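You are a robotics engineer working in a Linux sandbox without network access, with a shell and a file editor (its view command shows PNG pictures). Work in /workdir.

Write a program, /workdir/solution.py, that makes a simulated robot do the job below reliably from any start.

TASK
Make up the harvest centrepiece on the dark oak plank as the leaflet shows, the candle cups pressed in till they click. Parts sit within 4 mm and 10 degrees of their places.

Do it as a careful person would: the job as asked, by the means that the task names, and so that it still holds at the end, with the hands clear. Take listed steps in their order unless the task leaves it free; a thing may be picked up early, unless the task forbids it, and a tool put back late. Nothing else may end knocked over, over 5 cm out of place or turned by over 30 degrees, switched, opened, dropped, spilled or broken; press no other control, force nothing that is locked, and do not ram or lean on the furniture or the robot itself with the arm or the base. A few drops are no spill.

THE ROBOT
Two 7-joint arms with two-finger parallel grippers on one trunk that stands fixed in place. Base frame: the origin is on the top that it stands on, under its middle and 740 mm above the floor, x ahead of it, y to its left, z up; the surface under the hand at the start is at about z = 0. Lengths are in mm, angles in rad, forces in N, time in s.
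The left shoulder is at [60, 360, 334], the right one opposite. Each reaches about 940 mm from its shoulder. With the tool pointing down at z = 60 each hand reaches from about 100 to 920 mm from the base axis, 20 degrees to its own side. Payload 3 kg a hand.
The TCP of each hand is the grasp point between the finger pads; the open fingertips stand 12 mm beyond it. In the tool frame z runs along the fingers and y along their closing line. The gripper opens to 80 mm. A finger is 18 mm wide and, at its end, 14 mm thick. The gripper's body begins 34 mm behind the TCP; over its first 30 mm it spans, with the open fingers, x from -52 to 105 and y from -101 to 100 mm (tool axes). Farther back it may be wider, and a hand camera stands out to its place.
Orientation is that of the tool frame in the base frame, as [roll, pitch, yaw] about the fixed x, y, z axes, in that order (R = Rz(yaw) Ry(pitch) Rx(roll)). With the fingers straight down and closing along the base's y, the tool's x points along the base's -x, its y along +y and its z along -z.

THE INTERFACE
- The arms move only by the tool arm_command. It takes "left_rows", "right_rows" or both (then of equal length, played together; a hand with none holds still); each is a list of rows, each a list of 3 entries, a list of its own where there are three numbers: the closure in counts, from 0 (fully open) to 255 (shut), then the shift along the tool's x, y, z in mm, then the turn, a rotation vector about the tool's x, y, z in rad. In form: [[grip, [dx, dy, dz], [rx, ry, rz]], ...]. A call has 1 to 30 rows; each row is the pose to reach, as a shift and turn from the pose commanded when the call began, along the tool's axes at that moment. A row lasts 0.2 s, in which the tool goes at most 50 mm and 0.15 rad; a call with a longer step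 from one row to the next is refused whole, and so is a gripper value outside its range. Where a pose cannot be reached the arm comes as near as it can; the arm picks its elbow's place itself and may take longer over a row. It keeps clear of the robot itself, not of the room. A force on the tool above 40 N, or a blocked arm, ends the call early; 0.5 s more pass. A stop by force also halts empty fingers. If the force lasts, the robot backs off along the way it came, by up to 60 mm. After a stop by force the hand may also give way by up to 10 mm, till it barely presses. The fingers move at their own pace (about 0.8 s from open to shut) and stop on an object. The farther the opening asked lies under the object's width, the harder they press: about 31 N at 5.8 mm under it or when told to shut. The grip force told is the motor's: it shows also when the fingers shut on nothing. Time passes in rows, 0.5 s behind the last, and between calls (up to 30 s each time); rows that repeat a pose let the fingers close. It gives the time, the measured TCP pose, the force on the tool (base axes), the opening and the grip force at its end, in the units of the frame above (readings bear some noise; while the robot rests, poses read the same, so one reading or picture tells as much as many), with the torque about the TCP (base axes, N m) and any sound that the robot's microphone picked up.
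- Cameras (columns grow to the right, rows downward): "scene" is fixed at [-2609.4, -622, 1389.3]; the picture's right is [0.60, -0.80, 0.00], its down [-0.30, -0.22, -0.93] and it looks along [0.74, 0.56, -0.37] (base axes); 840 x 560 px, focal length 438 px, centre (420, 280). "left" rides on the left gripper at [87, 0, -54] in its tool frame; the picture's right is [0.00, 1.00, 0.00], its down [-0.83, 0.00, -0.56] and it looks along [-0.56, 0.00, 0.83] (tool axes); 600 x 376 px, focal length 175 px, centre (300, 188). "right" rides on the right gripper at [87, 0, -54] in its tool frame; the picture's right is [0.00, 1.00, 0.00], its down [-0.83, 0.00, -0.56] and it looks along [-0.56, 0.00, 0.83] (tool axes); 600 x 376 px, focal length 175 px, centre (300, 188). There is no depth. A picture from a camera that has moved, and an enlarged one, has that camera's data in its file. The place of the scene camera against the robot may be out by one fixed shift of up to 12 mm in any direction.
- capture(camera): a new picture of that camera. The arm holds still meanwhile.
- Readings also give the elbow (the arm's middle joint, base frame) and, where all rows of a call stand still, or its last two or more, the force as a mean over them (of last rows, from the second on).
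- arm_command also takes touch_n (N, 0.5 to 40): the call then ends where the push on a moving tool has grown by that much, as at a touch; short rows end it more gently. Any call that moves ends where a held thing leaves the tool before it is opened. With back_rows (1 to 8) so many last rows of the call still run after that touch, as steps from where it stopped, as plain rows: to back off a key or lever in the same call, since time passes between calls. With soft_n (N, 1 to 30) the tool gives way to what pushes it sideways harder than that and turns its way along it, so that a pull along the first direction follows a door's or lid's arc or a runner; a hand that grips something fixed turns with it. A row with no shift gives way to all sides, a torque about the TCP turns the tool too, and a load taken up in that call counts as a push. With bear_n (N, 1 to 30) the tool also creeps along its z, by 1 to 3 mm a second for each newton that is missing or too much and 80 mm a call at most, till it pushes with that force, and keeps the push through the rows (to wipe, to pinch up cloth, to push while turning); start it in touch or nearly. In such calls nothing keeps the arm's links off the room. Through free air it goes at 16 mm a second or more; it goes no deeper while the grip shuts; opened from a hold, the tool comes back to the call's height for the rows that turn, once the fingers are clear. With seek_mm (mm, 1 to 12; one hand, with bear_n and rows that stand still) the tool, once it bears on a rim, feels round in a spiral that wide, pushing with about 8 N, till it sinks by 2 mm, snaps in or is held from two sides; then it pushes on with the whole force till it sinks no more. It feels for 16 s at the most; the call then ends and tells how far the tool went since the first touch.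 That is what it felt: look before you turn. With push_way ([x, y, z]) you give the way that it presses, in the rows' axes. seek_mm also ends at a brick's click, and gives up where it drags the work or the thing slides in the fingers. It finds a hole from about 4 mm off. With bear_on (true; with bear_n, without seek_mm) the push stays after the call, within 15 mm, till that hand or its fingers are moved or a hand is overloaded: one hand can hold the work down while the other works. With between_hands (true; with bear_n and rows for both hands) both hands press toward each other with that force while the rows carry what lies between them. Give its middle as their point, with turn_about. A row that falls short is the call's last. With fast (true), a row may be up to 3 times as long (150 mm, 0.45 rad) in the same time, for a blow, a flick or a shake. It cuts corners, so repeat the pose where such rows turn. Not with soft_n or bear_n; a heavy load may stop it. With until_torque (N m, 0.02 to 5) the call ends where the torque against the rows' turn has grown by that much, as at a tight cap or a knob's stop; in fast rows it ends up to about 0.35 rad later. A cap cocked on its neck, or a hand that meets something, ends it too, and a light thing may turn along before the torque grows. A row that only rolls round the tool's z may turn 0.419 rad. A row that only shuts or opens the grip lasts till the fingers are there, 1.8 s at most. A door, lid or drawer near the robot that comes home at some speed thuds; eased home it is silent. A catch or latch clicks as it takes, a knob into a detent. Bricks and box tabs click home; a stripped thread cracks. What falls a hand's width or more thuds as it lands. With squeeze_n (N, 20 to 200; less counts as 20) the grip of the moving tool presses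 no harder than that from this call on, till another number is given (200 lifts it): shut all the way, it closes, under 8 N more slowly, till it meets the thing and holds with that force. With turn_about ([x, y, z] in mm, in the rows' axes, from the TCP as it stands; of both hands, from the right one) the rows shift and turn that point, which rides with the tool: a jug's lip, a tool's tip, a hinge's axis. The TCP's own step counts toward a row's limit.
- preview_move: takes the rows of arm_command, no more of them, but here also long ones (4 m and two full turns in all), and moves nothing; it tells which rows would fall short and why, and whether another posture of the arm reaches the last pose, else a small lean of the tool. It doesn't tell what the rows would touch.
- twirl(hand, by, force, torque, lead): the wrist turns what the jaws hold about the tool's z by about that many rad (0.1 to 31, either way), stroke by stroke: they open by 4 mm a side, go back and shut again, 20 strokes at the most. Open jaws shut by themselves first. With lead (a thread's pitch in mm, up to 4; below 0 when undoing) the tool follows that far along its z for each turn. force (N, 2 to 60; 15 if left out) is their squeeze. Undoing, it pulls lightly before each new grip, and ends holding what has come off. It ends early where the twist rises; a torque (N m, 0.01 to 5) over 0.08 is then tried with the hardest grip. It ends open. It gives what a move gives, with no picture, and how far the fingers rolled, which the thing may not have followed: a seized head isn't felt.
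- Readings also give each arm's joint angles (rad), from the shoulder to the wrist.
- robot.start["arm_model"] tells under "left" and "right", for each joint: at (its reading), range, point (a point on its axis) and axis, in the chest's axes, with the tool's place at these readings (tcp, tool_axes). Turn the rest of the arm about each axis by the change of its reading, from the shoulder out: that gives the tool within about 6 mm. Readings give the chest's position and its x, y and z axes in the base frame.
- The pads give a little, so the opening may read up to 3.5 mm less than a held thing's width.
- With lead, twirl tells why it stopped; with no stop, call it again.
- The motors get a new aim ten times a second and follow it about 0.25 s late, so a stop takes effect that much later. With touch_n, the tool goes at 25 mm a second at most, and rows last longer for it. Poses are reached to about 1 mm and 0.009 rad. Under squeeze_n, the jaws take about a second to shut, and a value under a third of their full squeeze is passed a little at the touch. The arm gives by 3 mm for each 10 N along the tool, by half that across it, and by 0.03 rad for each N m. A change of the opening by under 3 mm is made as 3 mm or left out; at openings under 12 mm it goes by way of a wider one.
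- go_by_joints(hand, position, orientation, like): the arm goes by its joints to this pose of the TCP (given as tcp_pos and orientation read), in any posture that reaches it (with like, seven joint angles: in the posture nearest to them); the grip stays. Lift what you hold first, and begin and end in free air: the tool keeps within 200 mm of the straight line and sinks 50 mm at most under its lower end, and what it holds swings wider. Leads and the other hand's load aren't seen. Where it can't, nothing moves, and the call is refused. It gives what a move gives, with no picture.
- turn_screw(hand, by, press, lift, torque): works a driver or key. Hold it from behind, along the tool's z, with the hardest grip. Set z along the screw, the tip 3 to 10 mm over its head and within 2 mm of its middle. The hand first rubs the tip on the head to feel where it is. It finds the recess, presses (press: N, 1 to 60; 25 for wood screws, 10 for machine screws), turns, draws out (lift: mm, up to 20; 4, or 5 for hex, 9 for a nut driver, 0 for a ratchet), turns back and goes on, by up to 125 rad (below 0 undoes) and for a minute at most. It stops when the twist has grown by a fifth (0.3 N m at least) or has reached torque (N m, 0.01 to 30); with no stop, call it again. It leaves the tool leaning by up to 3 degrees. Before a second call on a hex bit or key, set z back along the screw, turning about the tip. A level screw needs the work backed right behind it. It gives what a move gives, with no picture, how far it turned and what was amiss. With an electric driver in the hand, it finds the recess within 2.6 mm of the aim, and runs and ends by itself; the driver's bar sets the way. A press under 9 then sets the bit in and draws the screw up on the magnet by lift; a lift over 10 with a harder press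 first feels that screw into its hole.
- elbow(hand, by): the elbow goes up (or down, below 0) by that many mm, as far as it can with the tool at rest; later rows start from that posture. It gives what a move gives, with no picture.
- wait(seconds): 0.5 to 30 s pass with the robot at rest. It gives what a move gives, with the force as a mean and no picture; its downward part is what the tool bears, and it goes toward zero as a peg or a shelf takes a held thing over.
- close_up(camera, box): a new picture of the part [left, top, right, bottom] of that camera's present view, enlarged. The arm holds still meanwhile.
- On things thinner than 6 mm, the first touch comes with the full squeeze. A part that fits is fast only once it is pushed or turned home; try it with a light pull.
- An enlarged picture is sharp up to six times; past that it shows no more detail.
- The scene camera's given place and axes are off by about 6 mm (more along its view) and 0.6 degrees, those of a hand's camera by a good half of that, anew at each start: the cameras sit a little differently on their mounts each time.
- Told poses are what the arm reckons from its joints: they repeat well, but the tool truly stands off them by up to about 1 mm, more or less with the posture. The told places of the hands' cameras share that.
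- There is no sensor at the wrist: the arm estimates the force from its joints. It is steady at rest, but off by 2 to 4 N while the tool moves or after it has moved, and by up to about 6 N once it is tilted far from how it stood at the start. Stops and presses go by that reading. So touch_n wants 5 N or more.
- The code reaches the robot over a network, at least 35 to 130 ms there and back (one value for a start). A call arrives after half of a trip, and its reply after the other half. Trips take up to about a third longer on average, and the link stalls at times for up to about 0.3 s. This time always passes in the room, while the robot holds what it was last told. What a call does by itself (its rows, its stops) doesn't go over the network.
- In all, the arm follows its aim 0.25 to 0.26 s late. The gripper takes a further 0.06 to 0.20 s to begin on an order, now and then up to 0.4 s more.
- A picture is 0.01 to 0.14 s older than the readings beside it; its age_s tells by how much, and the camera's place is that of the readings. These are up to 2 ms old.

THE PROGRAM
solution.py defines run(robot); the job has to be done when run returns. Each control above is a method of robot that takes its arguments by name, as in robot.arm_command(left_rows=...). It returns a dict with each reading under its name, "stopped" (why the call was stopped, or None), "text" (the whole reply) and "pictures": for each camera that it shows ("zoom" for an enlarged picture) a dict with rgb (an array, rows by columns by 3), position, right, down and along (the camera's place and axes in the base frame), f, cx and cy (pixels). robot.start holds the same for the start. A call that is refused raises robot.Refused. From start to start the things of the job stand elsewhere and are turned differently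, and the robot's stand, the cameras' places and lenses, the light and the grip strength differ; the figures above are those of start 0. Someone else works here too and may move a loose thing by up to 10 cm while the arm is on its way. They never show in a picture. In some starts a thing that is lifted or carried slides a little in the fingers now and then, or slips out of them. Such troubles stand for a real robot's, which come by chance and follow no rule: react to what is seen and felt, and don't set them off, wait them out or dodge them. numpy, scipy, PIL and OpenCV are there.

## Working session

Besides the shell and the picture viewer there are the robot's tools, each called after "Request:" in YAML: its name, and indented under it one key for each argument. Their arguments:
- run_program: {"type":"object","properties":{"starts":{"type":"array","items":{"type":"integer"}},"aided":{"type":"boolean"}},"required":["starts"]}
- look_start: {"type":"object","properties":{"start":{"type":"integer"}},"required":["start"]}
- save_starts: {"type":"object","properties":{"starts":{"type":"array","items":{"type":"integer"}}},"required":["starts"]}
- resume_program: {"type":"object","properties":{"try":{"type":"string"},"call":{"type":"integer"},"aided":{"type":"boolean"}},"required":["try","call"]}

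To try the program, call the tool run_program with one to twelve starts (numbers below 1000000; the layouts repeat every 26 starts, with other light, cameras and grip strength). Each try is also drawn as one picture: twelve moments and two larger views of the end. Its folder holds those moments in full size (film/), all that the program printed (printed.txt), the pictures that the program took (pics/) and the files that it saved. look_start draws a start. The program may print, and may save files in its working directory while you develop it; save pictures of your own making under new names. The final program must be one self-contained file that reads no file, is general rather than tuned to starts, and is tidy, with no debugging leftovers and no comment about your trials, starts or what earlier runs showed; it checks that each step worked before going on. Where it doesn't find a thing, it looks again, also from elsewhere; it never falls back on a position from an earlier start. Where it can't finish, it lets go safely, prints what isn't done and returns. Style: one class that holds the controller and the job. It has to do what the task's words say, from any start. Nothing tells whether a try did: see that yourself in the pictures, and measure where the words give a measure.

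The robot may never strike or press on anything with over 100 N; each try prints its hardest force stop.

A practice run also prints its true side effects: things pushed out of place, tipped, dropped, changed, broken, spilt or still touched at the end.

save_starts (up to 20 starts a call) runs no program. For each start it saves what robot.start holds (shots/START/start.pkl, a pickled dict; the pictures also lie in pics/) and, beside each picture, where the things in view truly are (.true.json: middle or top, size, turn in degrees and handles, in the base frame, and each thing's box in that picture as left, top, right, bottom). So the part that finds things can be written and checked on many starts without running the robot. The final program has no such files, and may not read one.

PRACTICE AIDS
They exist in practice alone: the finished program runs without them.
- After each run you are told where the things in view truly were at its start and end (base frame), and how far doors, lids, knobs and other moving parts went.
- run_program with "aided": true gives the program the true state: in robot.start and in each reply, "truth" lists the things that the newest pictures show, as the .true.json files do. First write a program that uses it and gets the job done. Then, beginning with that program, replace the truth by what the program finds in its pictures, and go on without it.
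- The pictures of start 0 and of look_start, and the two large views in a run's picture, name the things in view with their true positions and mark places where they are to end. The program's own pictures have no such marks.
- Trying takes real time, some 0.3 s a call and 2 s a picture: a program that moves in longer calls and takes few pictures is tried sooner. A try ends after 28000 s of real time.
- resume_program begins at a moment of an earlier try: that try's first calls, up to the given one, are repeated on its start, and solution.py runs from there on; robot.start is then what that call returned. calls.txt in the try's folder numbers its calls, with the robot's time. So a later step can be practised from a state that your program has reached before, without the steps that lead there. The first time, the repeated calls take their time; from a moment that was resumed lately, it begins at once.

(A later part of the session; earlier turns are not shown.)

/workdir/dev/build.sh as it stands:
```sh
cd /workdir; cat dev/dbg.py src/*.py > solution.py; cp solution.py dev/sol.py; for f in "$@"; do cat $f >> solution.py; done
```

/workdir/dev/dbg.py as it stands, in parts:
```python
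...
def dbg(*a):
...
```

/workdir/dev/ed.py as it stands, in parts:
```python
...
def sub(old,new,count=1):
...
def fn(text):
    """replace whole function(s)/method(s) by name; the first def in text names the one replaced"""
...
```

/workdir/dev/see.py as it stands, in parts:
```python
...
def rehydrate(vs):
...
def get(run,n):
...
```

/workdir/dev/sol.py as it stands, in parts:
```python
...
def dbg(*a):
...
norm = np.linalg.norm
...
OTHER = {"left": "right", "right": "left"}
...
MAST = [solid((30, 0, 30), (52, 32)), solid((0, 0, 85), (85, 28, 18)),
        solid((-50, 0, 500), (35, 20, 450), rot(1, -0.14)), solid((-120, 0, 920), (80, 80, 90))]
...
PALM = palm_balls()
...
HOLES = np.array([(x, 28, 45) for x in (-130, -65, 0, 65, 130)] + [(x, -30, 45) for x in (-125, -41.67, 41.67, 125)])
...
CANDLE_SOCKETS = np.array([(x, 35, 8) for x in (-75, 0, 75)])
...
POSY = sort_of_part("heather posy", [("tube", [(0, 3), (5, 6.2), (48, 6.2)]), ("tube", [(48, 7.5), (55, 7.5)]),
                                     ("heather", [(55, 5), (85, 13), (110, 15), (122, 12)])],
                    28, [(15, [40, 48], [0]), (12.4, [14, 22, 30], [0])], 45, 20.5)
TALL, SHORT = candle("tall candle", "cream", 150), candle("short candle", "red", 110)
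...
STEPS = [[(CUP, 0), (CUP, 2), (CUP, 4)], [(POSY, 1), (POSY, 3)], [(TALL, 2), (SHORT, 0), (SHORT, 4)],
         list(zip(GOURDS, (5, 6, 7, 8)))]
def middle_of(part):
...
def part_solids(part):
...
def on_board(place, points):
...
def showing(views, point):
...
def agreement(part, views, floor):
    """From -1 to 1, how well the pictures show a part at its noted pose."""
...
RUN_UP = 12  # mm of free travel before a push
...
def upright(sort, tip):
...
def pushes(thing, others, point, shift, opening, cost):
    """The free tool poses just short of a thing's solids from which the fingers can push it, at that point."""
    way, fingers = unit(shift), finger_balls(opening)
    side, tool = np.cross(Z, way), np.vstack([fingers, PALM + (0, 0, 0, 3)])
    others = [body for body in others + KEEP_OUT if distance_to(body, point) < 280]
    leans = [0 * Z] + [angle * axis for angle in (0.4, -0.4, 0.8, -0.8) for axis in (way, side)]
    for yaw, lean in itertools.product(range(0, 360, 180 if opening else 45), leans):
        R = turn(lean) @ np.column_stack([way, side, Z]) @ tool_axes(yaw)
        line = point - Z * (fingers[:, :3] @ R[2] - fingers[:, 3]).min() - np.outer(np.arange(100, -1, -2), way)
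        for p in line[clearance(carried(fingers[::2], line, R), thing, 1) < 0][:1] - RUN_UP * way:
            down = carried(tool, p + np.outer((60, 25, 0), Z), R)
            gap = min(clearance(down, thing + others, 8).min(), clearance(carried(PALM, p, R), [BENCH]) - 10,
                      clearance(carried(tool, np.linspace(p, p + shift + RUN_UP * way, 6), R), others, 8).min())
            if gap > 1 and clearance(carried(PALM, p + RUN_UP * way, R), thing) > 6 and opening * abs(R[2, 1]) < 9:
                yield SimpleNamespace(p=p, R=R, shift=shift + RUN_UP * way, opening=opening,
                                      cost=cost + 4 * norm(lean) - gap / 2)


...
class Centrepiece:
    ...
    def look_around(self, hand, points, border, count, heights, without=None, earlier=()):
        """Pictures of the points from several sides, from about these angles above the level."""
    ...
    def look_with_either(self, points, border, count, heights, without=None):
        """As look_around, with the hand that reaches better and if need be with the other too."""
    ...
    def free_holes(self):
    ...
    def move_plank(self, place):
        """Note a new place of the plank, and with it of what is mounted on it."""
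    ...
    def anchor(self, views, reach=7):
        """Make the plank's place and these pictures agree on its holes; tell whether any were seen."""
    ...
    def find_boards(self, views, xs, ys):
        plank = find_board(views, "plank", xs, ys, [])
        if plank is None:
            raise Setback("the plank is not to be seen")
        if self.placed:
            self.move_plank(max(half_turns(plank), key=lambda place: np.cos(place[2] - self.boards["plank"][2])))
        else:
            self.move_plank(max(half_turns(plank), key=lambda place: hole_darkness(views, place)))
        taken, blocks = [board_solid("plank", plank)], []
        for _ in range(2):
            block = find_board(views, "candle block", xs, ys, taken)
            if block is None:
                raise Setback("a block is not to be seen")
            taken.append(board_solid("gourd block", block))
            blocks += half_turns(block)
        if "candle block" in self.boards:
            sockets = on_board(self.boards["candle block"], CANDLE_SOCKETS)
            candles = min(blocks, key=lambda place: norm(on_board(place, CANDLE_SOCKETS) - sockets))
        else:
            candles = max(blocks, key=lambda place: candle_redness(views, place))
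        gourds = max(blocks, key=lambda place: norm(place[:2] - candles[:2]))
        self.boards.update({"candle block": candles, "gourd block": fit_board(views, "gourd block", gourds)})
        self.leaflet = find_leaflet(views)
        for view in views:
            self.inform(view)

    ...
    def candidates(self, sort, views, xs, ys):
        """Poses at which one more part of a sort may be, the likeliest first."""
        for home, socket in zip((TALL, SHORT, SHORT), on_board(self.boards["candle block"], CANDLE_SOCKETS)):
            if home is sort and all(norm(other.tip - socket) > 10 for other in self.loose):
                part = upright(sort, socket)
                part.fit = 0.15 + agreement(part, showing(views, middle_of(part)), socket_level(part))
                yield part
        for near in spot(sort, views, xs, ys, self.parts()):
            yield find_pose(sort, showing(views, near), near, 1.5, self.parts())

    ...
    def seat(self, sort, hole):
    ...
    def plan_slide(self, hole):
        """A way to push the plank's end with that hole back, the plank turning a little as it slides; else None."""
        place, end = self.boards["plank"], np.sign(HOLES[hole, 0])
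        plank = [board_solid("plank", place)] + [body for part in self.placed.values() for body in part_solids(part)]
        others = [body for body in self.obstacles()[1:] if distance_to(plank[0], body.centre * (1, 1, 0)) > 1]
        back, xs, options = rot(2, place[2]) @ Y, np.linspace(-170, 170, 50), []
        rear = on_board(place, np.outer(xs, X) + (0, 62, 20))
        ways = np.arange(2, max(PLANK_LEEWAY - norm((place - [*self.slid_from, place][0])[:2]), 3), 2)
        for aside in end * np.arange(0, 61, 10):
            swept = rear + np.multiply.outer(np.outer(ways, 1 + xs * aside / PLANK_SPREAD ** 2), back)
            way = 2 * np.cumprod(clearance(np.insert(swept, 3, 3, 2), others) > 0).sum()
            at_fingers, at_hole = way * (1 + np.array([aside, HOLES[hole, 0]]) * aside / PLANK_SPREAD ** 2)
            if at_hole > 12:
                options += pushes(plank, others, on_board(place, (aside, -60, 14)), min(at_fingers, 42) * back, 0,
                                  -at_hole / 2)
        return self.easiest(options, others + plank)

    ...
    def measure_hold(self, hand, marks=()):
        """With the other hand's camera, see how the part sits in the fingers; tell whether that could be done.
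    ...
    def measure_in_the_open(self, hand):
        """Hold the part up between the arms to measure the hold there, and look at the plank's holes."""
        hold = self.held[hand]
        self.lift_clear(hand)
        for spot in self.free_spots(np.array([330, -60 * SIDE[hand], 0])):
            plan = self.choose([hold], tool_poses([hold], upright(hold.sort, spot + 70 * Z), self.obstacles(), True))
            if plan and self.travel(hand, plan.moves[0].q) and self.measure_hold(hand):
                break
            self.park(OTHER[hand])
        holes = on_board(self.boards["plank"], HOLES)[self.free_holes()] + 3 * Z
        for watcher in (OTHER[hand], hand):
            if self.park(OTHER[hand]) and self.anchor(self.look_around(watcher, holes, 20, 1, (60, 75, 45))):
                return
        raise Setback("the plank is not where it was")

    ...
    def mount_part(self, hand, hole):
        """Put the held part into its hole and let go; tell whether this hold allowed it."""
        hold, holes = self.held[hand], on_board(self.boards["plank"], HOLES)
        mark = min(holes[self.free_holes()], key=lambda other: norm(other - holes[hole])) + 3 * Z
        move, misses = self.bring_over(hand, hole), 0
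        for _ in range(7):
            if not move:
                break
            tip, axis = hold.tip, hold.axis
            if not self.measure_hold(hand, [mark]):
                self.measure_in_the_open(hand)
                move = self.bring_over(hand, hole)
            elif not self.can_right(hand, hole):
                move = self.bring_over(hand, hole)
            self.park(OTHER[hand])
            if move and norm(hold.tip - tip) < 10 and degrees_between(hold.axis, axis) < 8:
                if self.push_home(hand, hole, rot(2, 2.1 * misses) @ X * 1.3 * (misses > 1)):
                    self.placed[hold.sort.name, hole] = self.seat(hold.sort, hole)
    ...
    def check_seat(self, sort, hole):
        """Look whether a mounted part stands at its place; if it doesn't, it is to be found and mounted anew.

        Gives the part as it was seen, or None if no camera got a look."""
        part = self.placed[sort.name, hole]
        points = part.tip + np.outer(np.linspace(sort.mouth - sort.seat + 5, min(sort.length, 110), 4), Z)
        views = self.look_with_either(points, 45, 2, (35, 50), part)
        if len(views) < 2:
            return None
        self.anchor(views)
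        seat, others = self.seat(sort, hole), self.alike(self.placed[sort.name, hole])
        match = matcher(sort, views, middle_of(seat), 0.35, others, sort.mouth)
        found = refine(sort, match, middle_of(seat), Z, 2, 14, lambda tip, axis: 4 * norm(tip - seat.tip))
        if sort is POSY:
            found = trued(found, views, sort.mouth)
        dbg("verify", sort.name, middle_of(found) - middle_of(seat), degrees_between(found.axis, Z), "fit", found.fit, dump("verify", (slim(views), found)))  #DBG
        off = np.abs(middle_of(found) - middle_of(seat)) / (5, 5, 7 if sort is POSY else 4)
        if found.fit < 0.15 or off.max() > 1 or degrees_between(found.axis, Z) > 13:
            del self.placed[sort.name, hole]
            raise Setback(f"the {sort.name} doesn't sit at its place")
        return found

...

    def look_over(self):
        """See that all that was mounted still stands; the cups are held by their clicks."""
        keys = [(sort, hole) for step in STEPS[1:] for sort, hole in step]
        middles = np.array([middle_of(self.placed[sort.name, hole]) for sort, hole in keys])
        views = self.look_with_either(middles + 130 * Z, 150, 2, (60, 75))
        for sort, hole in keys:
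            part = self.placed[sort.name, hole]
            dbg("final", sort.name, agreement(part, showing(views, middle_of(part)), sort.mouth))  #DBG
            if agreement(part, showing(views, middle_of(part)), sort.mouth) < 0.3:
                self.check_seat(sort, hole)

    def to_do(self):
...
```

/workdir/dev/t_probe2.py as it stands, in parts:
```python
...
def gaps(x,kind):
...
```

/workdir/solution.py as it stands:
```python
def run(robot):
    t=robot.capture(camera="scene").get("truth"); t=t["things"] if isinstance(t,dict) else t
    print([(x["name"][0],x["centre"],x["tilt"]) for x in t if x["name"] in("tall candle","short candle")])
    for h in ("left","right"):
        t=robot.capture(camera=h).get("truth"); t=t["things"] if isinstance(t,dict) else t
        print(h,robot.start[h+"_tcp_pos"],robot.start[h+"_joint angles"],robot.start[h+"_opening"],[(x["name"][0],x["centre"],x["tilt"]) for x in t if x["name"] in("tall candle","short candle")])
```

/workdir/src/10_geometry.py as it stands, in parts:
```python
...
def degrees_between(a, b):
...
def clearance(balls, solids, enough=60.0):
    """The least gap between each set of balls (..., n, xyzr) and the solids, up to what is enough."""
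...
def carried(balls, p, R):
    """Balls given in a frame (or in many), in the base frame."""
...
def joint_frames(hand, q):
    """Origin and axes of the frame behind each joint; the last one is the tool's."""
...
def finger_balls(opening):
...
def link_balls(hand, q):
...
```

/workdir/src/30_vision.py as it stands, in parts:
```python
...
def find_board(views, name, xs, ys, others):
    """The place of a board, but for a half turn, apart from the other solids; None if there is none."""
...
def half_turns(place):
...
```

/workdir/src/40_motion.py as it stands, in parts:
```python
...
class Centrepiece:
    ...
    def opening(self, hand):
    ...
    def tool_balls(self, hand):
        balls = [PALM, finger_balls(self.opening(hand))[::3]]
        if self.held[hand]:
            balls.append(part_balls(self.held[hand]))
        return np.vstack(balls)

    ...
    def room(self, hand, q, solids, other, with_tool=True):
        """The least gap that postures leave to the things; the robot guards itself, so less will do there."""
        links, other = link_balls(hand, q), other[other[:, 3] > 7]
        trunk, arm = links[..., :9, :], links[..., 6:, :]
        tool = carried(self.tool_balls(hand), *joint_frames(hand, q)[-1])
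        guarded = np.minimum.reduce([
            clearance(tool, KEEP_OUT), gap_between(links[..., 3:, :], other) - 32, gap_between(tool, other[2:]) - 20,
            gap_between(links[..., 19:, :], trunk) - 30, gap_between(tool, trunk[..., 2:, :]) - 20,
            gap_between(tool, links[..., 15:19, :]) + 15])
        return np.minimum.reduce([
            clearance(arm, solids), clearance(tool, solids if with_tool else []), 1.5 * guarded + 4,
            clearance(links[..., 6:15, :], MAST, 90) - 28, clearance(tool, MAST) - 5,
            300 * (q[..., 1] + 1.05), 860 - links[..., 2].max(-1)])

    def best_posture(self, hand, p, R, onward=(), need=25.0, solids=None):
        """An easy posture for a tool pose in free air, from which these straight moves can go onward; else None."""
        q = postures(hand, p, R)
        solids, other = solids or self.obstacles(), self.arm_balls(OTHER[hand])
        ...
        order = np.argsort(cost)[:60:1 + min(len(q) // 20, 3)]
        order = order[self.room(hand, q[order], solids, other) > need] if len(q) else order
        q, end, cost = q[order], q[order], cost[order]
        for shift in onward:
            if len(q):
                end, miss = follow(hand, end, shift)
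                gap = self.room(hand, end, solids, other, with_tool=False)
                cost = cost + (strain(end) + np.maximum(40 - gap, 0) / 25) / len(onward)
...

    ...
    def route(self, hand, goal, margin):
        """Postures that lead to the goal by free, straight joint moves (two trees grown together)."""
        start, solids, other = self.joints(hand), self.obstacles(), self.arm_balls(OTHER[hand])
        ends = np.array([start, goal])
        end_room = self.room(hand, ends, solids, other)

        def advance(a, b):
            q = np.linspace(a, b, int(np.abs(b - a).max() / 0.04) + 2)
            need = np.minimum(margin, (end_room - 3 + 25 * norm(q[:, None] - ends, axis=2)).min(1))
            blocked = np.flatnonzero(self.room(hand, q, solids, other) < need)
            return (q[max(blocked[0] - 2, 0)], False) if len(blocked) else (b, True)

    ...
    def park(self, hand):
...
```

Request:
resume_program:
  try: "081_start130"
  call: 808
  aided: true

```text
start 130: the program ran to its end; ended at 1506 s after 3 calls; force stops 0; side effects: none; picture: runs/084_start130/film.png
truly, at the start (base frame, mm): oak plank middle [310.0, -100.0, 23.0], turned -90.0 degrees; short candle middle [301.0, 265.0, 63.0], turned -104.0 degrees; tall candle middle [319.0, 338.0, 83.0], turned -104.0 degrees; short candle middle [283.0, 193.0, 63.0], turned -104.0 degrees; white gourd middle [207.0, -531.0, 30.0], turned 167.0 degrees; orange gourd middle [456.0, -191.0, 28.0], turned 14.0 degrees; green gourd middle [222.0, -129.0, 27.0], turned -79.0 degrees; striped gourd middle [282.0, -611.0, 31.0], turned -96.0 degrees; heather posy middle [460.0, -427.0, 14.0], turned 9.0 degrees; heather posy middle [474.0, -296.0, 14.0], turned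 -122.0 degrees; candle cup middle [441.0, 292.0, 21.0], turned 160.0 degrees; candle cup middle [455.0, -78.0, 21.0], turned -109.0 degrees; centrepiece leaflet middle [643.0, -32.0, 133.0], turned -94.0 degrees; gourd block middle [325.0, -435.0, 17.0], turned -90.0 degrees; candle block middle [267.0, 274.0, 17.0], turned -104.0 degrees
truly, at the end (base frame, mm): oak plank middle [310.0, -100.0, 23.0], turned -90.0 degrees; short candle middle [339.0, -229.0, 107.0], turned 64.0 degrees; tall candle middle [337.0, -100.0, 126.0], turned 22.0 degrees; short candle middle [339.0, 31.0, 107.0], turned 76.0 degrees; white gourd middle [281.0, 25.0, 53.0], turned -49.0 degrees; orange gourd middle [280.0, -57.0, 51.0], turned -136.0 degrees; green gourd middle [280.0, -142.0, 58.0], turned -56.0 degrees; striped gourd middle [280.0, -225.0, 54.0], turned 174.0 degrees; heather posy middle [338.0, -166.0, 81.0], turned -69.0 degrees; heather posy middle [338.0, -35.0, 81.0], turned -15.0 degrees; candle cup middle [338.0, -230.0, 51.0], turned -137.0 degrees; candle cup middle [338.0, -100.0, 50.0], turned -90.0 degrees; candle cup middle [338.0, 30.0, 51.0], turned 111.0 degrees; gourd block middle [325.0, -435.0, 17.0], turned -90.0 degrees; centrepiece leaflet middle [643.0, -32.0, 133.0], turned -94.0 degrees
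[('s', [339.0, -229.0, 107.0], 0), ('t', [337.0, -100.0, 126.0], 0), ('s', [339.0, 31.0, 107.0], 0)]
left [426.0, 612.2, 470.5] [0.707, -0.658, -0.934, 2.002, -0.564, 1.679, -0.628] 56.4 [('s', [339.0, -229.0, 107.0], 0), ('t', [337.0, -100.0, 126.0], 0), ('s', [339.0, 31.0, 107.0], 0)]
right [269.3, -234.4, 158.9] [1.525, -0.445, -0.684, 2.953, 2.243, -0.414, -2.175] 58.0 [('s', [339.0, -229.0, 107.0], 0), ('t', [337.0, -100.0, 126.0], 0), ('s', [339.0, 31.0, 107.0], 0)]
```

Request:
resume_program:
  try: "081_start134"
  call: 864
  aided: true

```text
start 134: the program ran to its end; ended at 1553 s after 3 calls; force stops 0; side effects: none; picture: runs/085_start134/film.png
truly, at the start (base frame, mm): oak plank middle [309.0, 193.0, 23.0], turned -134.0 degrees; short candle middle [329.0, 493.0, 63.0], turned -92.0 degrees; tall candle middle [332.0, 568.0, 83.0], turned -92.0 degrees; short candle middle [327.0, 418.0, 63.0], turned -92.0 degrees; white gourd middle [462.0, -198.0, 30.0], turned -33.0 degrees; orange gourd middle [376.0, -42.0, 17.0], turned 177.0 degrees; green gourd middle [348.0, -419.0, 28.0], turned 126.0 degrees; striped gourd middle [442.0, -318.0, 31.0], turned 35.0 degrees; heather posy middle [145.0, -77.0, 14.0], turned 117.0 degrees; heather posy middle [198.0, -263.0, 14.0], turned -163.0 degrees; candle cup middle [456.0, 450.0, 21.0], turned -43.0 degrees; candle cup middle [321.0, 649.0, 21.0], turned -144.0 degrees; candle cup middle [451.0, 558.0, 21.0], turned -38.0 degrees; centrepiece leaflet middle [632.0, 197.0, 133.0], turned -91.0 degrees; candle block middle [294.0, 494.0, 17.0], turned -92.0 degrees; gourd block middle [325.0, -185.0, 17.0], turned -90.0 degrees
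truly, at the end (base frame, mm): oak plank middle [309.0, 193.0, 23.0], turned -134.0 degrees; short candle middle [239.0, 79.0, 106.0], turned 169.0 degrees; tall candle middle [329.0, 173.0, 127.0], turned -139.0 degrees; short candle middle [420.0, 266.0, 107.0], turned -21.0 degrees; white gourd middle [375.0, 303.0, 53.0], turned 40.0 degrees; orange gourd middle [317.0, 244.0, 51.0], turned 69.0 degrees; green gourd middle [258.0, 184.0, 58.0], turned 52.0 degrees; striped gourd middle [442.0, -318.0, 31.0], turned 35.0 degrees; heather posy middle [375.0, 221.0, 81.0], turned 175.0 degrees; heather posy middle [283.0, 124.0, 81.0], turned -83.0 degrees; candle cup middle [420.0, 266.0, 51.0], turned -122.0 degrees; candle cup middle [238.0, 80.0, 50.0], turned 88.0 degrees; candle cup middle [329.0, 173.0, 51.0], turned -15.0 degrees; candle block middle [294.0, 494.0, 17.0], turned -92.0 degrees; centrepiece leaflet middle [632.0, 197.0, 133.0], turned -91.0 degrees; gourd block middle [325.0, -185.0, 17.0], turned -90.0 degrees
[('s', [239.0, 79.0, 106.0], 1), ('t', [329.0, 173.0, 127.0], 0), ('s', [420.0, 266.0, 107.0], 0)]
left [425.8, 613.4, 470.7] [0.7, -0.658, -0.932, 2.005, -0.567, 1.674, -0.635] 32.6 [('s', [239.0, 79.0, 106.0], 1), ('t', [329.0, 173.0, 127.0], 0), ('s', [420.0, 266.0, 107.0], 0)]
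right [252.9, 217.5, 158.0] [0.934, 0.798, 0.534, 1.41, -0.538, 1.628, -3.239] 55.5 [('s', [239.0, 79.0, 106.0], 1), ('t', [329.0, 173.0, 127.0], 0), ('s', [420.0, 266.0, 107.0], 0)]
```

Request:
resume_program:
  try: "081_start130"
  call: 809
  aided: true

```text
start 130: the program ran to its end; ended at 1509 s after 3 calls; force stops 0; side effects: none; picture: runs/086_start130/film.png
truly, at the start (base frame, mm): oak plank middle [310.0, -100.0, 23.0], turned -90.0 degrees; short candle middle [301.0, 265.0, 63.0], turned -104.0 degrees; tall candle middle [319.0, 338.0, 83.0], turned -104.0 degrees; short candle middle [283.0, 193.0, 63.0], turned -104.0 degrees; white gourd middle [207.0, -531.0, 30.0], turned 167.0 degrees; orange gourd middle [456.0, -191.0, 28.0], turned 14.0 degrees; green gourd middle [222.0, -129.0, 27.0], turned -79.0 degrees; striped gourd middle [282.0, -611.0, 31.0], turned -96.0 degrees; heather posy middle [460.0, -427.0, 14.0], turned 9.0 degrees; heather posy middle [474.0, -296.0, 14.0], turned -122.0 degrees; candle cup middle [441.0, 292.0, 21.0], turned 160.0 degrees; candle cup middle [455.0, -78.0, 21.0], turned -109.0 degrees; centrepiece leaflet middle [643.0, -32.0, 133.0], turned -94.0 degrees; gourd block middle [325.0, -435.0, 17.0], turned -90.0 degrees; candle block middle [267.0, 274.0, 17.0], turned -104.0 degrees
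truly, at the end (base frame, mm): oak plank middle [310.0, -100.0, 23.0], turned -90.0 degrees; short candle middle [344.0, -226.0, 107.0], turned 64.0 degrees; tall candle middle [337.0, -100.0, 126.0], turned 22.0 degrees; short candle middle [339.0, 31.0, 107.0], turned 76.0 degrees; white gourd middle [281.0, 25.0, 53.0], turned -49.0 degrees; orange gourd middle [280.0, -57.0, 51.0], turned -136.0 degrees; green gourd middle [280.0, -142.0, 58.0], turned -56.0 degrees; striped gourd middle [280.0, -225.0, 54.0], turned 174.0 degrees; heather posy middle [338.0, -166.0, 81.0], turned -69.0 degrees; heather posy middle [338.0, -35.0, 81.0], turned -15.0 degrees; candle cup middle [339.0, -230.0, 51.0], turned -137.0 degrees; candle cup middle [338.0, -100.0, 50.0], turned -90.0 degrees; candle cup middle [338.0, 30.0, 51.0], turned 111.0 degrees; gourd block middle [325.0, -435.0, 17.0], turned -90.0 degrees; centrepiece leaflet middle [643.0, -32.0, 133.0], turned -94.0 degrees
[('s', [344.0, -226.0, 107.0], 8), ('t', [337.0, -100.0, 126.0], 0), ('s', [339.0, 31.0, 107.0], 0)]
left [426.0, 612.2, 470.5] [0.707, -0.658, -0.934, 2.002, -0.564, 1.679, -0.628] 56.4 [('s', [344.0, -226.0, 107.0], 8), ('t', [337.0, -100.0, 126.0], 0), ('s', [339.0, 31.0, 107.0], 0)]
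right [411.6, -289.6, 221.4] [0.243, -0.29, -0.206, 2.681, 0.396, 0.988, -2.304] 58.0 [('s', [344.0, -226.0, 107.0], 8), ('t', [337.0, -100.0, 126.0], 0), ('s', [339.0, 31.0, 107.0], 0)]
```

Request:
resume_program:
  try: "081_start134"
  call: 865
  aided: true

```text
start 134: the program ran to its end; ended at 1557 s after 3 calls; force stops 0; side effects: none; picture: runs/087_start134/film.png
truly, at the start (base frame, mm): oak plank middle [309.0, 193.0, 23.0], turned -134.0 degrees; short candle middle [329.0, 493.0, 63.0], turned -92.0 degrees; tall candle middle [332.0, 568.0, 83.0], turned -92.0 degrees; short candle middle [327.0, 418.0, 63.0], turned -92.0 degrees; white gourd middle [462.0, -198.0, 30.0], turned -33.0 degrees; orange gourd middle [376.0, -42.0, 17.0], turned 177.0 degrees; green gourd middle [348.0, -419.0, 28.0], turned 126.0 degrees; striped gourd middle [442.0, -318.0, 31.0], turned 35.0 degrees; heather posy middle [145.0, -77.0, 14.0], turned 117.0 degrees; heather posy middle [198.0, -263.0, 14.0], turned -163.0 degrees; candle cup middle [456.0, 450.0, 21.0], turned -43.0 degrees; candle cup middle [321.0, 649.0, 21.0], turned -144.0 degrees; candle cup middle [451.0, 558.0, 21.0], turned -38.0 degrees; centrepiece leaflet middle [632.0, 197.0, 133.0], turned -91.0 degrees; candle block middle [294.0, 494.0, 17.0], turned -92.0 degrees; gourd block middle [325.0, -185.0, 17.0], turned -90.0 degrees
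truly, at the end (base frame, mm): oak plank middle [309.0, 193.0, 23.0], turned -134.0 degrees; short candle middle [239.0, 79.0, 106.0], turned 169.0 degrees; tall candle middle [329.0, 174.0, 127.0], turned -142.0 degrees; short candle middle [420.0, 266.0, 107.0], turned -21.0 degrees; white gourd middle [375.0, 303.0, 53.0], turned 40.0 degrees; orange gourd middle [317.0, 244.0, 51.0], turned 69.0 degrees; green gourd middle [258.0, 184.0, 58.0], turned 52.0 degrees; striped gourd middle [442.0, -318.0, 31.0], turned 35.0 degrees; heather posy middle [375.0, 221.0, 81.0], turned 175.0 degrees; heather posy middle [283.0, 124.0, 81.0], turned -83.0 degrees; candle cup middle [420.0, 266.0, 51.0], turned -122.0 degrees; candle cup middle [238.0, 80.0, 50.0], turned 88.0 degrees; candle cup middle [329.0, 173.0, 51.0], turned -15.0 degrees
[('s', [239.0, 79.0, 106.0], 1), ('t', [329.0, 174.0, 127.0], 0), ('s', [420.0, 266.0, 107.0], 0)]
left [425.8, 613.4, 470.7] [0.7, -0.658, -0.932, 2.005, -0.567, 1.674, -0.635] 32.6 [('s', [239.0, 79.0, 106.0], 1), ('t', [329.0, 174.0, 127.0], 0), ('s', [420.0, 266.0, 107.0], 0)]
right [550.1, -139.5, 468.0] [0.726, 0.052, -0.089, 1.7, -0.567, 1.669, -1.916] 55.5 [('s', [239.0, 79.0, 106.0], 1), ('t', [329.0, 173.0, 127.0], 0), ('s', [420.0, 266.0, 107.0], 0)]
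```

```bash
cd /workdir/dev && cat > t_when4.py <<'EOF'
from see import *
for sort,tip,a,b in ((SHORT,(339,-229,51.5),[1.525,-0.445,-0.684,2.953,2.243,-0.414,-2.175],[0.243,-0.29,-0.206,2.681,0.396,0.988,-2.304]),(TALL,(329,173,51.5),[0.934,0.798,0.534,1.41,-0.538,1.628,-3.239],[0.726,0.052,-0.089,1.7,-0.567,1.669,-1.916])):
    c=upright(sort,tip); S=part_solids(c); top=c.tip+Z*sort.length
    for t in np.linspace(0,1,21)[:15]:
        q=np.array(a)*(1-t)+t*np.array(b)
        p,R=joint_frames("right",q)[-1]
        B=carried(PALM,p,R); gaps=clearance(B[:,None],S,200)
        F=carried(finger_balls(57),p,R)
        print("%.2f"%t,p.round(),"palm %.1f"%gaps.min(),"fingers %.1f / %.1f"%(clearance(F,S),clearance(F[::3],S)),"links %.0f"%clearance(link_balls("right",q),S),"top in tool",(R.T@(top-p)).round())
EOF
python3 t_when4.py
```

```text
0.00 [ 269. -235.  159.] palm 56.4 fingers 35.5 / 38.8 links 60 top in tool [-56. -41.  14.]
0.05 [ 295. -225.  164.] palm 44.2 fingers 7.3 / 13.5 links 60 top in tool [-26. -33.  13.]
0.10 [ 319. -215.  170.] palm 40.5 fingers -3.6 / 7.7 links 60 top in tool [  0. -24.  11.]
0.15 [ 341. -207.  178.] palm 42.4 fingers 13.9 / 18.4 links 60 top in tool [ 24. -12.   7.]
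0.20 [ 361. -200.  186.] palm 48.2 fingers 35.9 / 35.9 links 60 top in tool [44.  2.  3.]
0.25 [ 379. -194.  195.] palm 46.0 fingers 44.9 / 45.2 links 60 top in tool [61. 17. -2.]
0.30 [ 395. -189.  204.] palm 43.2 fingers 55.7 / 56.1 links 60 top in tool [74. 34. -5.]
0.35 [ 409. -185.  212.] palm 48.9 fingers 60.0 / 60.0 links 60 top in tool [82. 51. -8.]
0.40 [ 420. -182.  219.] palm 59.9 fingers 60.0 / 60.0 links 60 top in tool [87. 68. -9.]
0.45 [ 429. -181.  226.] palm 73.1 fingers 60.0 / 60.0 links 60 top in tool [87. 84. -8.]
0.50 [ 436. -181.  231.] palm 72.5 fingers 60.0 / 60.0 links 60 top in tool [84. 98. -4.]
0.55 [ 441. -183.  235.] palm 72.5 fingers 60.0 / 60.0 links 60 top in tool [ 78. 110.   1.]
0.60 [ 444. -187.  238.] palm 73.2 fingers 60.0 / 60.0 links 60 top in tool [ 69. 118.   9.]
0.65 [ 446. -192.  239.] palm 74.6 fingers 60.0 / 60.0 links 60 top in tool [ 57. 123.  19.]
0.70 [ 445. -199.  238.] palm 76.1 fingers 60.0 / 60.0 links 60 top in tool [ 43. 124.  30.]
0.00 [253. 217. 158.] palm 50.0 fingers 39.0 / 39.0 links 60 top in tool [-66.  72.  -4.]
0.05 [276. 209. 171.] palm 37.9 fingers 16.6 / 16.6 links 60 top in tool [-45.  54.   1.]
0.10 [299. 200. 185.] palm 34.5 fingers 1.6 / 1.6 links 60 top in tool [-26.  34.   5.]
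0.15 [321. 189. 199.] palm 37.5 fingers 8.5 / 8.5 links 60 top in tool [-12.  10.   9.]
0.20 [342. 177. 214.] palm 39.9 fingers 2.4 / 9.1 links 60 top in tool [ -2. -16.  12.]
0.25 [363. 165. 230.] palm 41.6 fingers 1.2 / 10.9 links 60 top in tool [  4. -43.  14.]
0.30 [383. 151. 245.] palm 42.9 fingers 21.8 / 28.1 links 60 top in tool [  4. -72.  15.]
0.35 [402. 136. 261.] palm 45.2 fingers 50.3 / 53.8 links 60 top in tool [  -0. -101.   16.]
0.40 [420. 120. 278.] palm 57.8 fingers 60.0 / 60.0 links 60 top in tool [ -10. -129.   16.]
0.45 [438. 103. 294.] palm 75.0 fingers 60.0 / 60.0 links 60 top in tool [ -25. -157.   15.]
0.50 [454.  85. 311.] palm 98.0 fingers 60.0 / 60.0 links 60 top in tool [ -44. -182.   15.]
0.55 [469.  66. 328.] palm 124.5 fingers 60.0 / 60.0 links 60 top in tool [ -69. -206.   14.]
0.60 [483.  47. 344.] palm 153.1 fingers 60.0 / 60.0 links 60 top in tool [ -97. -225.   12.]
0.65 [496.  26. 361.] palm 183.3 fingers 60.0 / 60.0 links 60 top in tool [-130. -241.   11.]
0.70 [508.   4. 377.] palm 200.0 fingers 60.0 / 60.0 links 60 top in tool [-166. -253.   10.]
```

```bash
cd /workdir && grep -h "verify .* candle \[" runs/078_*/log.txt runs/080_*/log.txt runs/081_*/log.txt | python3 -c "
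import sys,re,numpy as np
R=[]
for l in sys.stdin:
    m=re.search(r'(tall|short) candle \[(.*?)\] (\S+) fit (\S+)',l); v=[float(x) for x in m.group(2).split()]
    R.append((m.group(1)=='tall',np.hypot(*v[:2]),float(m.group(3)),float(m.group(4))))
R=np.array(R)
for t in (0,1):
    r=R[R[:,0]==t]; print(t,len(r),'off',np.sort(r[:,1])[-6:].round(1),'tilt',np.sort(r[:,2])[-6:],'fit',np.sort(r[:,3])[:4])
"; for n in "heather posy" "tall candle" "short candle" gourd; do echo $n $(grep -h "final .*$n" runs/078_*/log.txt runs/080_*/log.txt runs/081_*/log.txt | awk '{print $NF}' | sort -n | awk '{a[NR]=$1} END{for(i=0;i<=10;i++) printf "%s ", a[int(1+(NR-1)*i/10)]}'); done; grep -n "^[0-9]* 5[01][0-9]\.[0-9] " runs/081_start141/calls.txt | cut -d: -f2 | tr '\n' '|'; cat dev/t_rt.py | head -40
```

```text
0 89 off [1.5 1.6 1.7 1.9 2.  7.2] tilt [1.07 1.07 1.09 1.25 1.36 7.  ] fit [0.75 0.76 0.77 0.77]
1 67 off [1.5 1.5 2.1 2.2 6.1 9.6] tilt [0.96 1.06 1.17 1.2  4.33 4.71] fit [0.4  0.47 0.48 0.51]
heather posy -0.07 0.05 0.07 0.12 0.13 0.15 0.16 0.19 0.22 0.24 0.39
tall candle 0.07 0.1 0.12 0.15 0.18 0.2 0.23 0.23 0.26 0.42 0.48
short candle 0.06 0.08 0.21 0.34 0.38 0.39 0.42 0.47 0.5 0.57 0.75
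gourd -0.06 0.13 0.23 0.33 0.41 0.43 0.45 0.47 0.5 0.73 0.84
244 502.3 s arm_command|245 504.1 s go_by_joints|246 505.8 s go_by_joints|247 512.2 s arm_command|248 515.9 s arm_command|249 516.7 s arm_command|250 518.9 s arm_command|from t_tight import *
def wld(r):
    c=mock(); c.boards,c.leaflet,c.extent,L=pickle.load(open('world_%s.pkl'%r,'rb')); c.loose=[SimpleNamespace(sort=SORTS[n],tip=t,axis=a) for n,t,a in L]; return c
def put(c,h,q):
    p,R=joint_frames(h,q)[-1]; c.state.update({h+'_tcp_pos':p,h+'_orientation':roll_pitch_yaw(R),h+'_joint angles':q})
def cases():
    for f in sorted(glob.glob('/workdir/runs/025_*/log.txt')):
        for l in open(f):
            m=re.search(r'NO ROUTE (\w+) 20 \[(.*)\] \[(.*)\]',l)
            if m:
                a,b=[np.array(x.split(),float) for x in m.groups()[1:]]
                if min(norm(a-REST),norm(b-REST))<.1: yield f.split('/')[3].replace('_start','_'),m[1],a,b
def tt(c,h,q): G=terms(c,h,q); o=np.argsort(G)[:2]; return ' '.join('%s %.0f'%(N[k],G[k]) for k in o)
def one(x):
    r,h,a,b=x; c=wld(r); put(c,h,a); t=time.time(); w=[c.route(h,b,m) for m in (35,20)]; q=a if norm(b-REST)<.1 else b
    return '%s %s %s tcp %s elbow %s | %s | %s %.0fs'%(r,h,q,joint_frames(h,q)[-1][0].round(),joint_frames(h,q)[3][0].round(),tt(c,h,q),[x and len(x) for x in w],time.time()-t)
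if __name__=='__main__':
    c=wld('025_31'); q=np.array([1.46,-.36,-1.51,2.87,-2.31,-.16,.81]); print(dict(zip(N,terms(c,'left',q).round())),joint_frames('left',q)[-1][0])
    q=np.array([0.94,0.09,0.68,2.1,0.68,1.59,-3.18]); print(dict(zip(N,terms(c,'left',q).round())))
    for o in Pool(2).imap(one,list(cases())): print(o)
```

```bash
cd /workdir && grep -E "verify tall candle \[.*\] 4\.33" runs/0[78][801]_*/log.txt | cut -c1-120; grep -h -E "verify .*(gourd|posy) \[" runs/078_*/log.txt runs/080_*/log.txt runs/081_*/log.txt | python3 -c "
import sys,re,numpy as np
R=[]
for l in sys.stdin:
    m=re.search(r'(gourd|posy) \[(.*?)\] (\S+) fit (\S+)',l); v=[float(x) for x in m.group(2).split()]
    R.append((m.group(1)=='posy',np.hypot(*v[:2]),float(m.group(3)),float(m.group(4))))
R=np.array(R)
for t in (0,1):
    r=R[R[:,0]==t]; print(t,len(r),'off',np.sort(r[:,1])[-6:].round(1),'tilt',np.sort(r[:,2])[-6:],'fit',np.sort(r[:,3])[:4])
"
cat > /tmp/e.py <<'EOF'
import sys
sys.path.insert(0,'/workdir/dev')
from ed import *
sub("balls = [PALM, finger_balls(self.opening(hand))[::3]]","balls = [PALM, finger_balls(self.opening(hand))[1::2]]")
sub('''        """The least gap that postures leave to the things; the robot guards itself, so less will do there."""
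''','''        """The least gaps that postures leave: of the arm and of the tool to the things, and of all to anything.

        The robot guards itself, so less will do there."""
''')
sub('''        return np.minimum.reduce([
            clearance(arm, solids), clearance(tool, solids if with_tool else []), 1.5 * guarded + 4,
            clearance(links[..., 6:15, :], MAST, 90) - 28, clearance(tool, MAST) - 5,
            300 * (q[..., 1] + 1.05), 860 - links[..., 2].max(-1)])
''','''        things = [clearance(arm, solids), clearance(tool, solids if with_tool else [])]
        least = np.minimum.reduce([
            *things, 1.5 * guarded + 4, clearance(links[..., 6:15, :], MAST, 90) - 28, clearance(tool, MAST) - 5,
            300 * (q[..., 1] + 1.05), 860 - links[..., 2].max(-1)])
        return np.stack([*things, least], -1)
''')
sub("order = order[self.room(hand, q[order], solids, other) > need] if len(q) else order","order = order[self.room(hand, q[order], solids, other).min(1) > need] if len(q) else order")
sub("gap = self.room(hand, end, solids, other, with_tool=False)","gap = self.room(hand, end, solids, other, with_tool=False).min(1)")
sub('''            need = np.minimum(margin, (end_room - 3 + 25 * norm(q[:, None] - ends, axis=2)).min(1))
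            blocked = np.flatnonzero(self.room(hand, q, solids, other) < need)
''','''            need = np.minimum(margin, (end_room - 3 + 25 * norm(q[:, None] - ends, axis=2, keepdims=True)).min(1))
            blocked = np.flatnonzero((self.room(hand, q, solids, other) < need).any(1))
''')
sub('''        """Postures that lead to the goal by free, straight joint moves (two trees grown together)."""
''','''        """Postures that lead to the goal by free, straight joint moves (two trees grown together).

        A gap may be under the margin only near an end at which that same gap is."""
''')
sub('''        mark = min(holes[self.free_holes()], key=lambda other: norm(other - holes[hole])) + 3 * Z
''','''        marks = sorted(holes[self.free_holes()] + 3 * Z, key=lambda other: norm(other - holes[hole]))[:1]
''')
sub("if not self.measure_hold(hand, [mark]):","if not self.measure_hold(hand, marks):")
sub('''            if self.park(OTHER[hand]) and self.anchor(self.look_around(watcher, holes, 20, 1, (60, 75, 45))):
                return
''','''            if not len(holes):
                return
            if self.park(OTHER[hand]) and self.anchor(self.look_around(watcher, holes, 20, 1, (60, 75, 45))):
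                return
''')
sub('''        for home, socket in zip((TALL, SHORT, SHORT), on_board(self.boards["candle block"], CANDLE_SOCKETS)):
            if home is sort and all(norm(other.tip - socket) > 10 for other in self.loose):
                part = upright(sort, socket)
''','''        standing = [*map(upright, (TALL, SHORT, SHORT), on_board(self.boards["candle block"], CANDLE_SOCKETS))]
        standing += [self.seat(due, hole) for due, hole in self.to_do()[:1] if due.family == "candle"]
        for part in standing:
            if part.sort is sort and all(norm(other.tip - part.tip) > 10 for other in self.loose):
''')
sub('''        off = np.abs(middle_of(found) - middle_of(seat)) / (5, 5, 7 if sort is POSY else 4)
        if found.fit < 0.15 or off.max() > 1 or degrees_between(found.axis, Z) > 13:
''','''        off = (middle_of(found) - middle_of(seat)) / ((5, 5, 7) if sort is POSY else (3.5, 3.5, 4))
        if found.fit < 0.15 or max(norm(off[:2]), abs(off[2])) > 1 or degrees_between(found.axis, Z) > 13:
''')
fn('''    def look_over(self):
        """See that all that was mounted still stands: the gourds at a glance, what can lean from close by."""
        _, posies, candles, gourds = STEPS
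        middles = np.array([middle_of(self.placed[sort.name, hole]) for sort, hole in gourds])
        views = self.look_with_either(middles + 150 * Z, 150, 2, (60, 75))
        for sort, hole in gourds + posies + candles:
            part = self.placed[sort.name, hole]
            dbg("final", sort.name, agreement(part, showing(views, middle_of(part)), sort.mouth))  #DBG
            if sort.family != "gourd" or agreement(part, showing(views, middle_of(part)), sort.mouth) < 0.3:
                self.check_seat(sort, hole)
''')
EOF
python3 /tmp/e.py && sh dev/build.sh && cd dev && cat > t_coarse.py <<'EOF'
from see import *
for run,ns,true in (("081_130",(39,41,42),(310,-100,-90)),("081_134",(34,44,46),(309,193,-134))):
    for n in ns:
        vs=rehydrate(get(run,n)); r,l,d=vs[0].extent
        xs,ys=np.arange(-20.,d-30,4),np.arange(r,l,4)
        p=find_board(vs,"plank",xs,ys,[]); print(run,n,p[:2]-true[:2],(np.degrees(p[2])-true[2]+90)%180-90)
        for sort,h in ((TALL,2),(SHORT,0),(SHORT,4)):
            part=upright(sort,(*on_board((*true[:2],np.radians(true[2])),HOLES[h])[:2],51))
            print("   ",sort.name,round(agreement(part,showing(vs,middle_of(part)),34),2),end="")
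        print()
vs=rehydrate(get("081_130",1)); part=upright(TALL,(338,-100,51)); print("empty",agreement(part,showing(vs,middle_of(part)),34))
vs=rehydrate(get("081_134",1)); part=upright(TALL,(329,173,51)); print("empty",agreement(part,showing(vs,middle_of(part)),34))
EOF
python3 t_coarse.py
```

```text
runs/078_start109/log.txt:[1824] verify tall candle [-2.92  9.15  3.72] 4.33 fit 0.52 31
0 183 off [1.7 1.7 2.  2.  2.1 2.4] tilt [2.89 2.91 2.98 3.08 3.4  3.4 ] fit [0.51 0.52 0.53 0.53]
1 181 off [2.1 2.2 2.2 2.3 2.4 2.6] tilt [7.1  7.18 7.26 7.48 7.75 8.15] fit [0.22 0.25 0.28 0.29]
081_130 39 [0.51 1.36] 0.005255366296125885
    tall candle 0.78    short candle 0.62    short candle 0.15
081_130 41 [1.32 0.11] 0.11627628656549405
    tall candle 0.61    short candle 0.6    short candle -0.73
081_130 42 [1.62 1.07] -0.016876716698561722
    tall candle 0.76    short candle 0.61    short candle -0.73
081_134 34 [ 0.23 -0.36] -0.4621716926015438
    tall candle 0.71    short candle 0.58    short candle 0.63
081_134 44 [-1.06 -1.45] -0.14806415833493247
    tall candle 0.31    short candle 0.59    short candle 0.63
081_134 46 [-0.1  -0.65] -0.33789297274029195
    tall candle 0.33    short candle 0.58    short candle 0.63
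empty -0.9191286736293766
empty -0.8667304303193126
```

```bash
cd /workdir && cat > /tmp/e.py <<'EOF'
import sys
sys.path.insert(0,'/workdir/dev')
from ed import *
sub('''            self.move_plank(max(half_turns(plank), key=lambda place: np.cos(place[2] - self.boards["plank"][2])))
''','''            plank = max(half_turns(plank), key=lambda place: np.cos(place[2] - self.boards["plank"][2]))
            if np.abs(on_board(plank, HOLES) - on_board(self.boards["plank"], HOLES)).max() > 3:
                self.move_plank(plank)
''')
EOF
python3 /tmp/e.py && sh dev/build.sh && cat > solution.py <<'EOF'
import numpy as np
from scipy.spatial.transform import Rotation
def run(robot):
    s=robot.start; h="right"
    R=Rotation.from_euler("xyz",s[h+"_orientation"]).as_matrix(); print(R.T.round(2).tolist())
    d=np.array([53.55,6.92,0]); d/=np.linalg.norm(d)
    for k in range(9):
        s=robot.arm_command(right_rows=[[255,(R.T@d*2.5*j).tolist(),[0,0,0]] for j in (1,2,2)],touch_n=25)
        print(s[h+"_tcp_pos"],s[h+"_ft_force"],np.round(s[h+"_joint angles"],2).tolist() if k%3==0 else "",bool(s["stopped"]))
        if s["stopped"] or np.linalg.norm(s[h+"_ft_force"])>30: break
    print(s[h+"_joint angles"],s[h+"_ft_torque"])
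    v=robot.capture(camera="scene")["pictures"]["scene"]
    q=np.array(s[h+"_tcp_pos"])+(0,0,60)-v["position"]; c=v["cx"]+v["f"]*(q@v["right"])/(q@v["along"]); r=v["cy"]+v["f"]*(q@v["down"])/(q@v["along"])
    robot.close_up(camera="scene",box=[c-45,r-30,c+45,r+30]); robot.capture(camera="left")
EOF
```

```text
(no output)
```

Request:
resume_program:
  try: "081_start141"
  call: 247

```text
start 141: the program ran to its end; ended at 527 s after 12 calls; force stops 0; side effects: cp plank is still touched; picture: runs/088_start141/film.png
truly, at the start (base frame, mm): oak plank middle [266.0, 161.0, 23.0], turned -83.0 degrees; short candle middle [403.0, 523.0, 63.0], turned -94.0 degrees; tall candle middle [408.0, 598.0, 83.0], turned -94.0 degrees; short candle middle [398.0, 448.0, 63.0], turned -94.0 degrees; orange gourd middle [426.0, 27.0, 28.0], turned 87.0 degrees; green gourd middle [495.0, -361.0, 28.0], turned -174.0 degrees; striped gourd middle [445.0, -66.0, 31.0], turned 40.0 degrees; heather posy middle [480.0, -216.0, 14.0], turned -24.0 degrees; candle cup middle [408.0, 243.0, 21.0], turned 13.0 degrees; candle cup middle [454.0, 356.0, 21.0], turned -92.0 degrees; centrepiece leaflet middle [621.0, 148.0, 133.0], turned -90.0 degrees; candle block middle [368.0, 526.0, 17.0], turned -94.0 degrees; gourd block middle [315.0, -178.0, 17.0], turned -88.0 degrees
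truly, at the end (base frame, mm): oak plank middle [289.0, 164.0, 23.0], turned -88.0 degrees; short candle middle [403.0, 523.0, 63.0], turned -94.0 degrees; tall candle middle [408.0, 598.0, 83.0], turned -94.0 degrees; short candle middle [398.0, 448.0, 63.0], turned -94.0 degrees; white gourd middle [163.0, -245.0, 23.0], turned 171.0 degrees; orange gourd middle [426.0, 27.0, 28.0], turned 87.0 degrees; green gourd middle [495.0, -361.0, 28.0], turned -174.0 degrees; striped gourd middle [445.0, -66.0, 31.0], turned 40.0 degrees; heather posy middle [480.0, -216.0, 14.0], turned -24.0 degrees; heather posy middle [107.0, -199.0, 14.0], turned 82.0 degrees; candle cup middle [321.0, 35.0, 52.0], turned -94.0 degrees; candle cup middle [312.0, 295.0, 50.0], turned 43.0 degrees; candle cup middle [317.0, 165.0, 50.0], turned -111.0 degrees; candle block middle [368.0, 526.0, 17.0], turned -94.0 degrees; gourd block middle [315.0, -178.0, 17.0], turned -88.0 degrees; centrepiece leaflet middle [621.0, 148.0, 133.0], turned -90.0 degrees
[[0.79, -0.61, 0.0], [-0.61, -0.79, -0.0], [0.0, 0.0, -1.0]]
[176.4, 209.6, 26.4] [-2.7, -2.5, 0.8] [1.17, 0.63, 0.18, 2.06, -0.25, 0.47, -0.94] False
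[179.1, 210.8, 27.8] [-7.1, -2.8, 4.0]  False
[183.5, 212.2, 30.2] [-9.4, -2.4, 8.9]  False
[187.2, 213.2, 31.6] [-12.5, -4.5, 12.0] [1.16, 0.63, 0.18, 2.05, -0.26, 0.47, -0.95] False
[191.3, 214.5, 32.7] [-13.1, -3.6, 12.2]  False
[195.4, 215.1, 33.6] [-15.6, -3.0, 14.2]  False
[199.5, 216.0, 34.2] [-15.8, -3.8, 17.1] [1.14, 0.63, 0.18, 2.03, -0.26, 0.48, -0.97] False
[204.9, 217.2, 34.7] [-16.4, -4.0, 16.5]  False
[209.5, 217.8, 35.2] [-15.7, -3.3, 17.6]  False
[1.121, 0.641, 0.185, 2.019, -0.26, 0.487, -0.991] [0.17, -0.41, -0.04]
```

```bash
cd /workdir && cat > /tmp/e.py <<'EOF'
import sys
sys.path.insert(0,'/workdir/dev')
from ed import *
sub('''    """The free tool poses just short of a thing's solids from which the fingers can push it, at that point."""
''','''    """The free tool poses just short of a thing's solids from which the fingers can push it, at that point.

    The fingertips should meet it first: the slanted flanks behind them would wedge it against the bench."""
''')
sub('''                yield SimpleNamespace(p=p, R=R, shift=shift + RUN_UP * way, opening=opening,
                                      cost=cost + 4 * norm(lean) - gap / 2)
''','''                tips, whole = (clearance(carried(fingers[fingers[:, 2] > z], p + RUN_UP * way, R), thing)
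                               for z in (-5, -np.inf))
                yield SimpleNamespace(p=p, R=R, shift=shift + RUN_UP * way, opening=opening,
                                      cost=cost + 4 * norm(lean) - gap / 2 + 3 * max(tips - whole - 2, 0))
''')
sub("on_board(place, (aside, -60, 14))","on_board(place, (aside, -60, 20))")
EOF
python3 /tmp/e.py && sh dev/build.sh && cd dev && cat t_slide.py | head -30
```

```text
from t_rt import *
def feas(c,s,h):
    H=holds(s,s.grips[0]); w=tool_poses(H,c.seat(s,h),c.obstacles(),True); o=[]
    for hand in HANDS:
        A={}
        for k in np.argsort(w.cost[hand]):
            hd=H[w.number[k]]; a=round(np.degrees(np.arctan2(hd.axis[0],-hd.axis[2])))
            if a in A or w.cost[hand][k]>15: continue
            m=c.best_posture(hand,w.p[k]+w.up[k],w.R[k],-w.up[k],5,w.solids)
            if m and m.cost+w.risk[k]<12: A[a]=m.cost+w.risk[k]
        o.append(hand[0]+str(sorted(A)))
    return ' '.join(o)
def go(a):
    n,h=a; c,s=world(n,h); m=c.plan_slide(h); o='%d/%d before %s\n   %s'%(n,h,feas(c,s,h),m and (m.hand,round(m.cost,1),m.shift.round()))
    if m:
        pl=c.boards['plank']; e=(rot(2,-pl[2])@(m.p-on_board(pl,(0,0,0))))[0]; e=e+1e-3; cc=95**2/e; th=(norm(m.shift)-11)/(e+cc)
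        c.move_plank(np.append(on_board(pl,(0,cc*th,0))[:2],pl[2]+th)); o+=' e%.0f th%.0f c%.0f '%(e,np.degrees(th),cc*th)+feas(c,s,h)
    return o
def nudge(a):
    r,near,hole=a; c=wld(r); part=min(c.loose,key=lambda p:norm(middle_of(p)[:2]-near)); o=r; c.loose=[p for p in c.loose if p.sort is not CUP]
    for _ in range(4):
        t=time.time(); g=c.plan_grasp(part,hole); o+='\n  %s %s %.0fs'%(middle_of(part),show(g),time.time()-t)
        if g: break
        t=time.time(); m=c.plan_nudge(part); o+=' nudge %s %.0fs'%(m and (m.hand,round(m.cost,1),m.p.round(),m.shift.round(),m.opening,m.q),time.time()-t)
        if not m: break
        part.tip=part.tip+m.shift-10*unit(m.shift)
    return o
if __name__=='__main__':
    for r in Pool(2).map(nudge,[('025_27',(226,-431),3),('025_37',(74,-201),3)]): print(r)
    for r in Pool(2).map(go,[(10,5),(11,5),(22,8),(2,5),(6,5),(4,7),(5,7)]): print(r)
```

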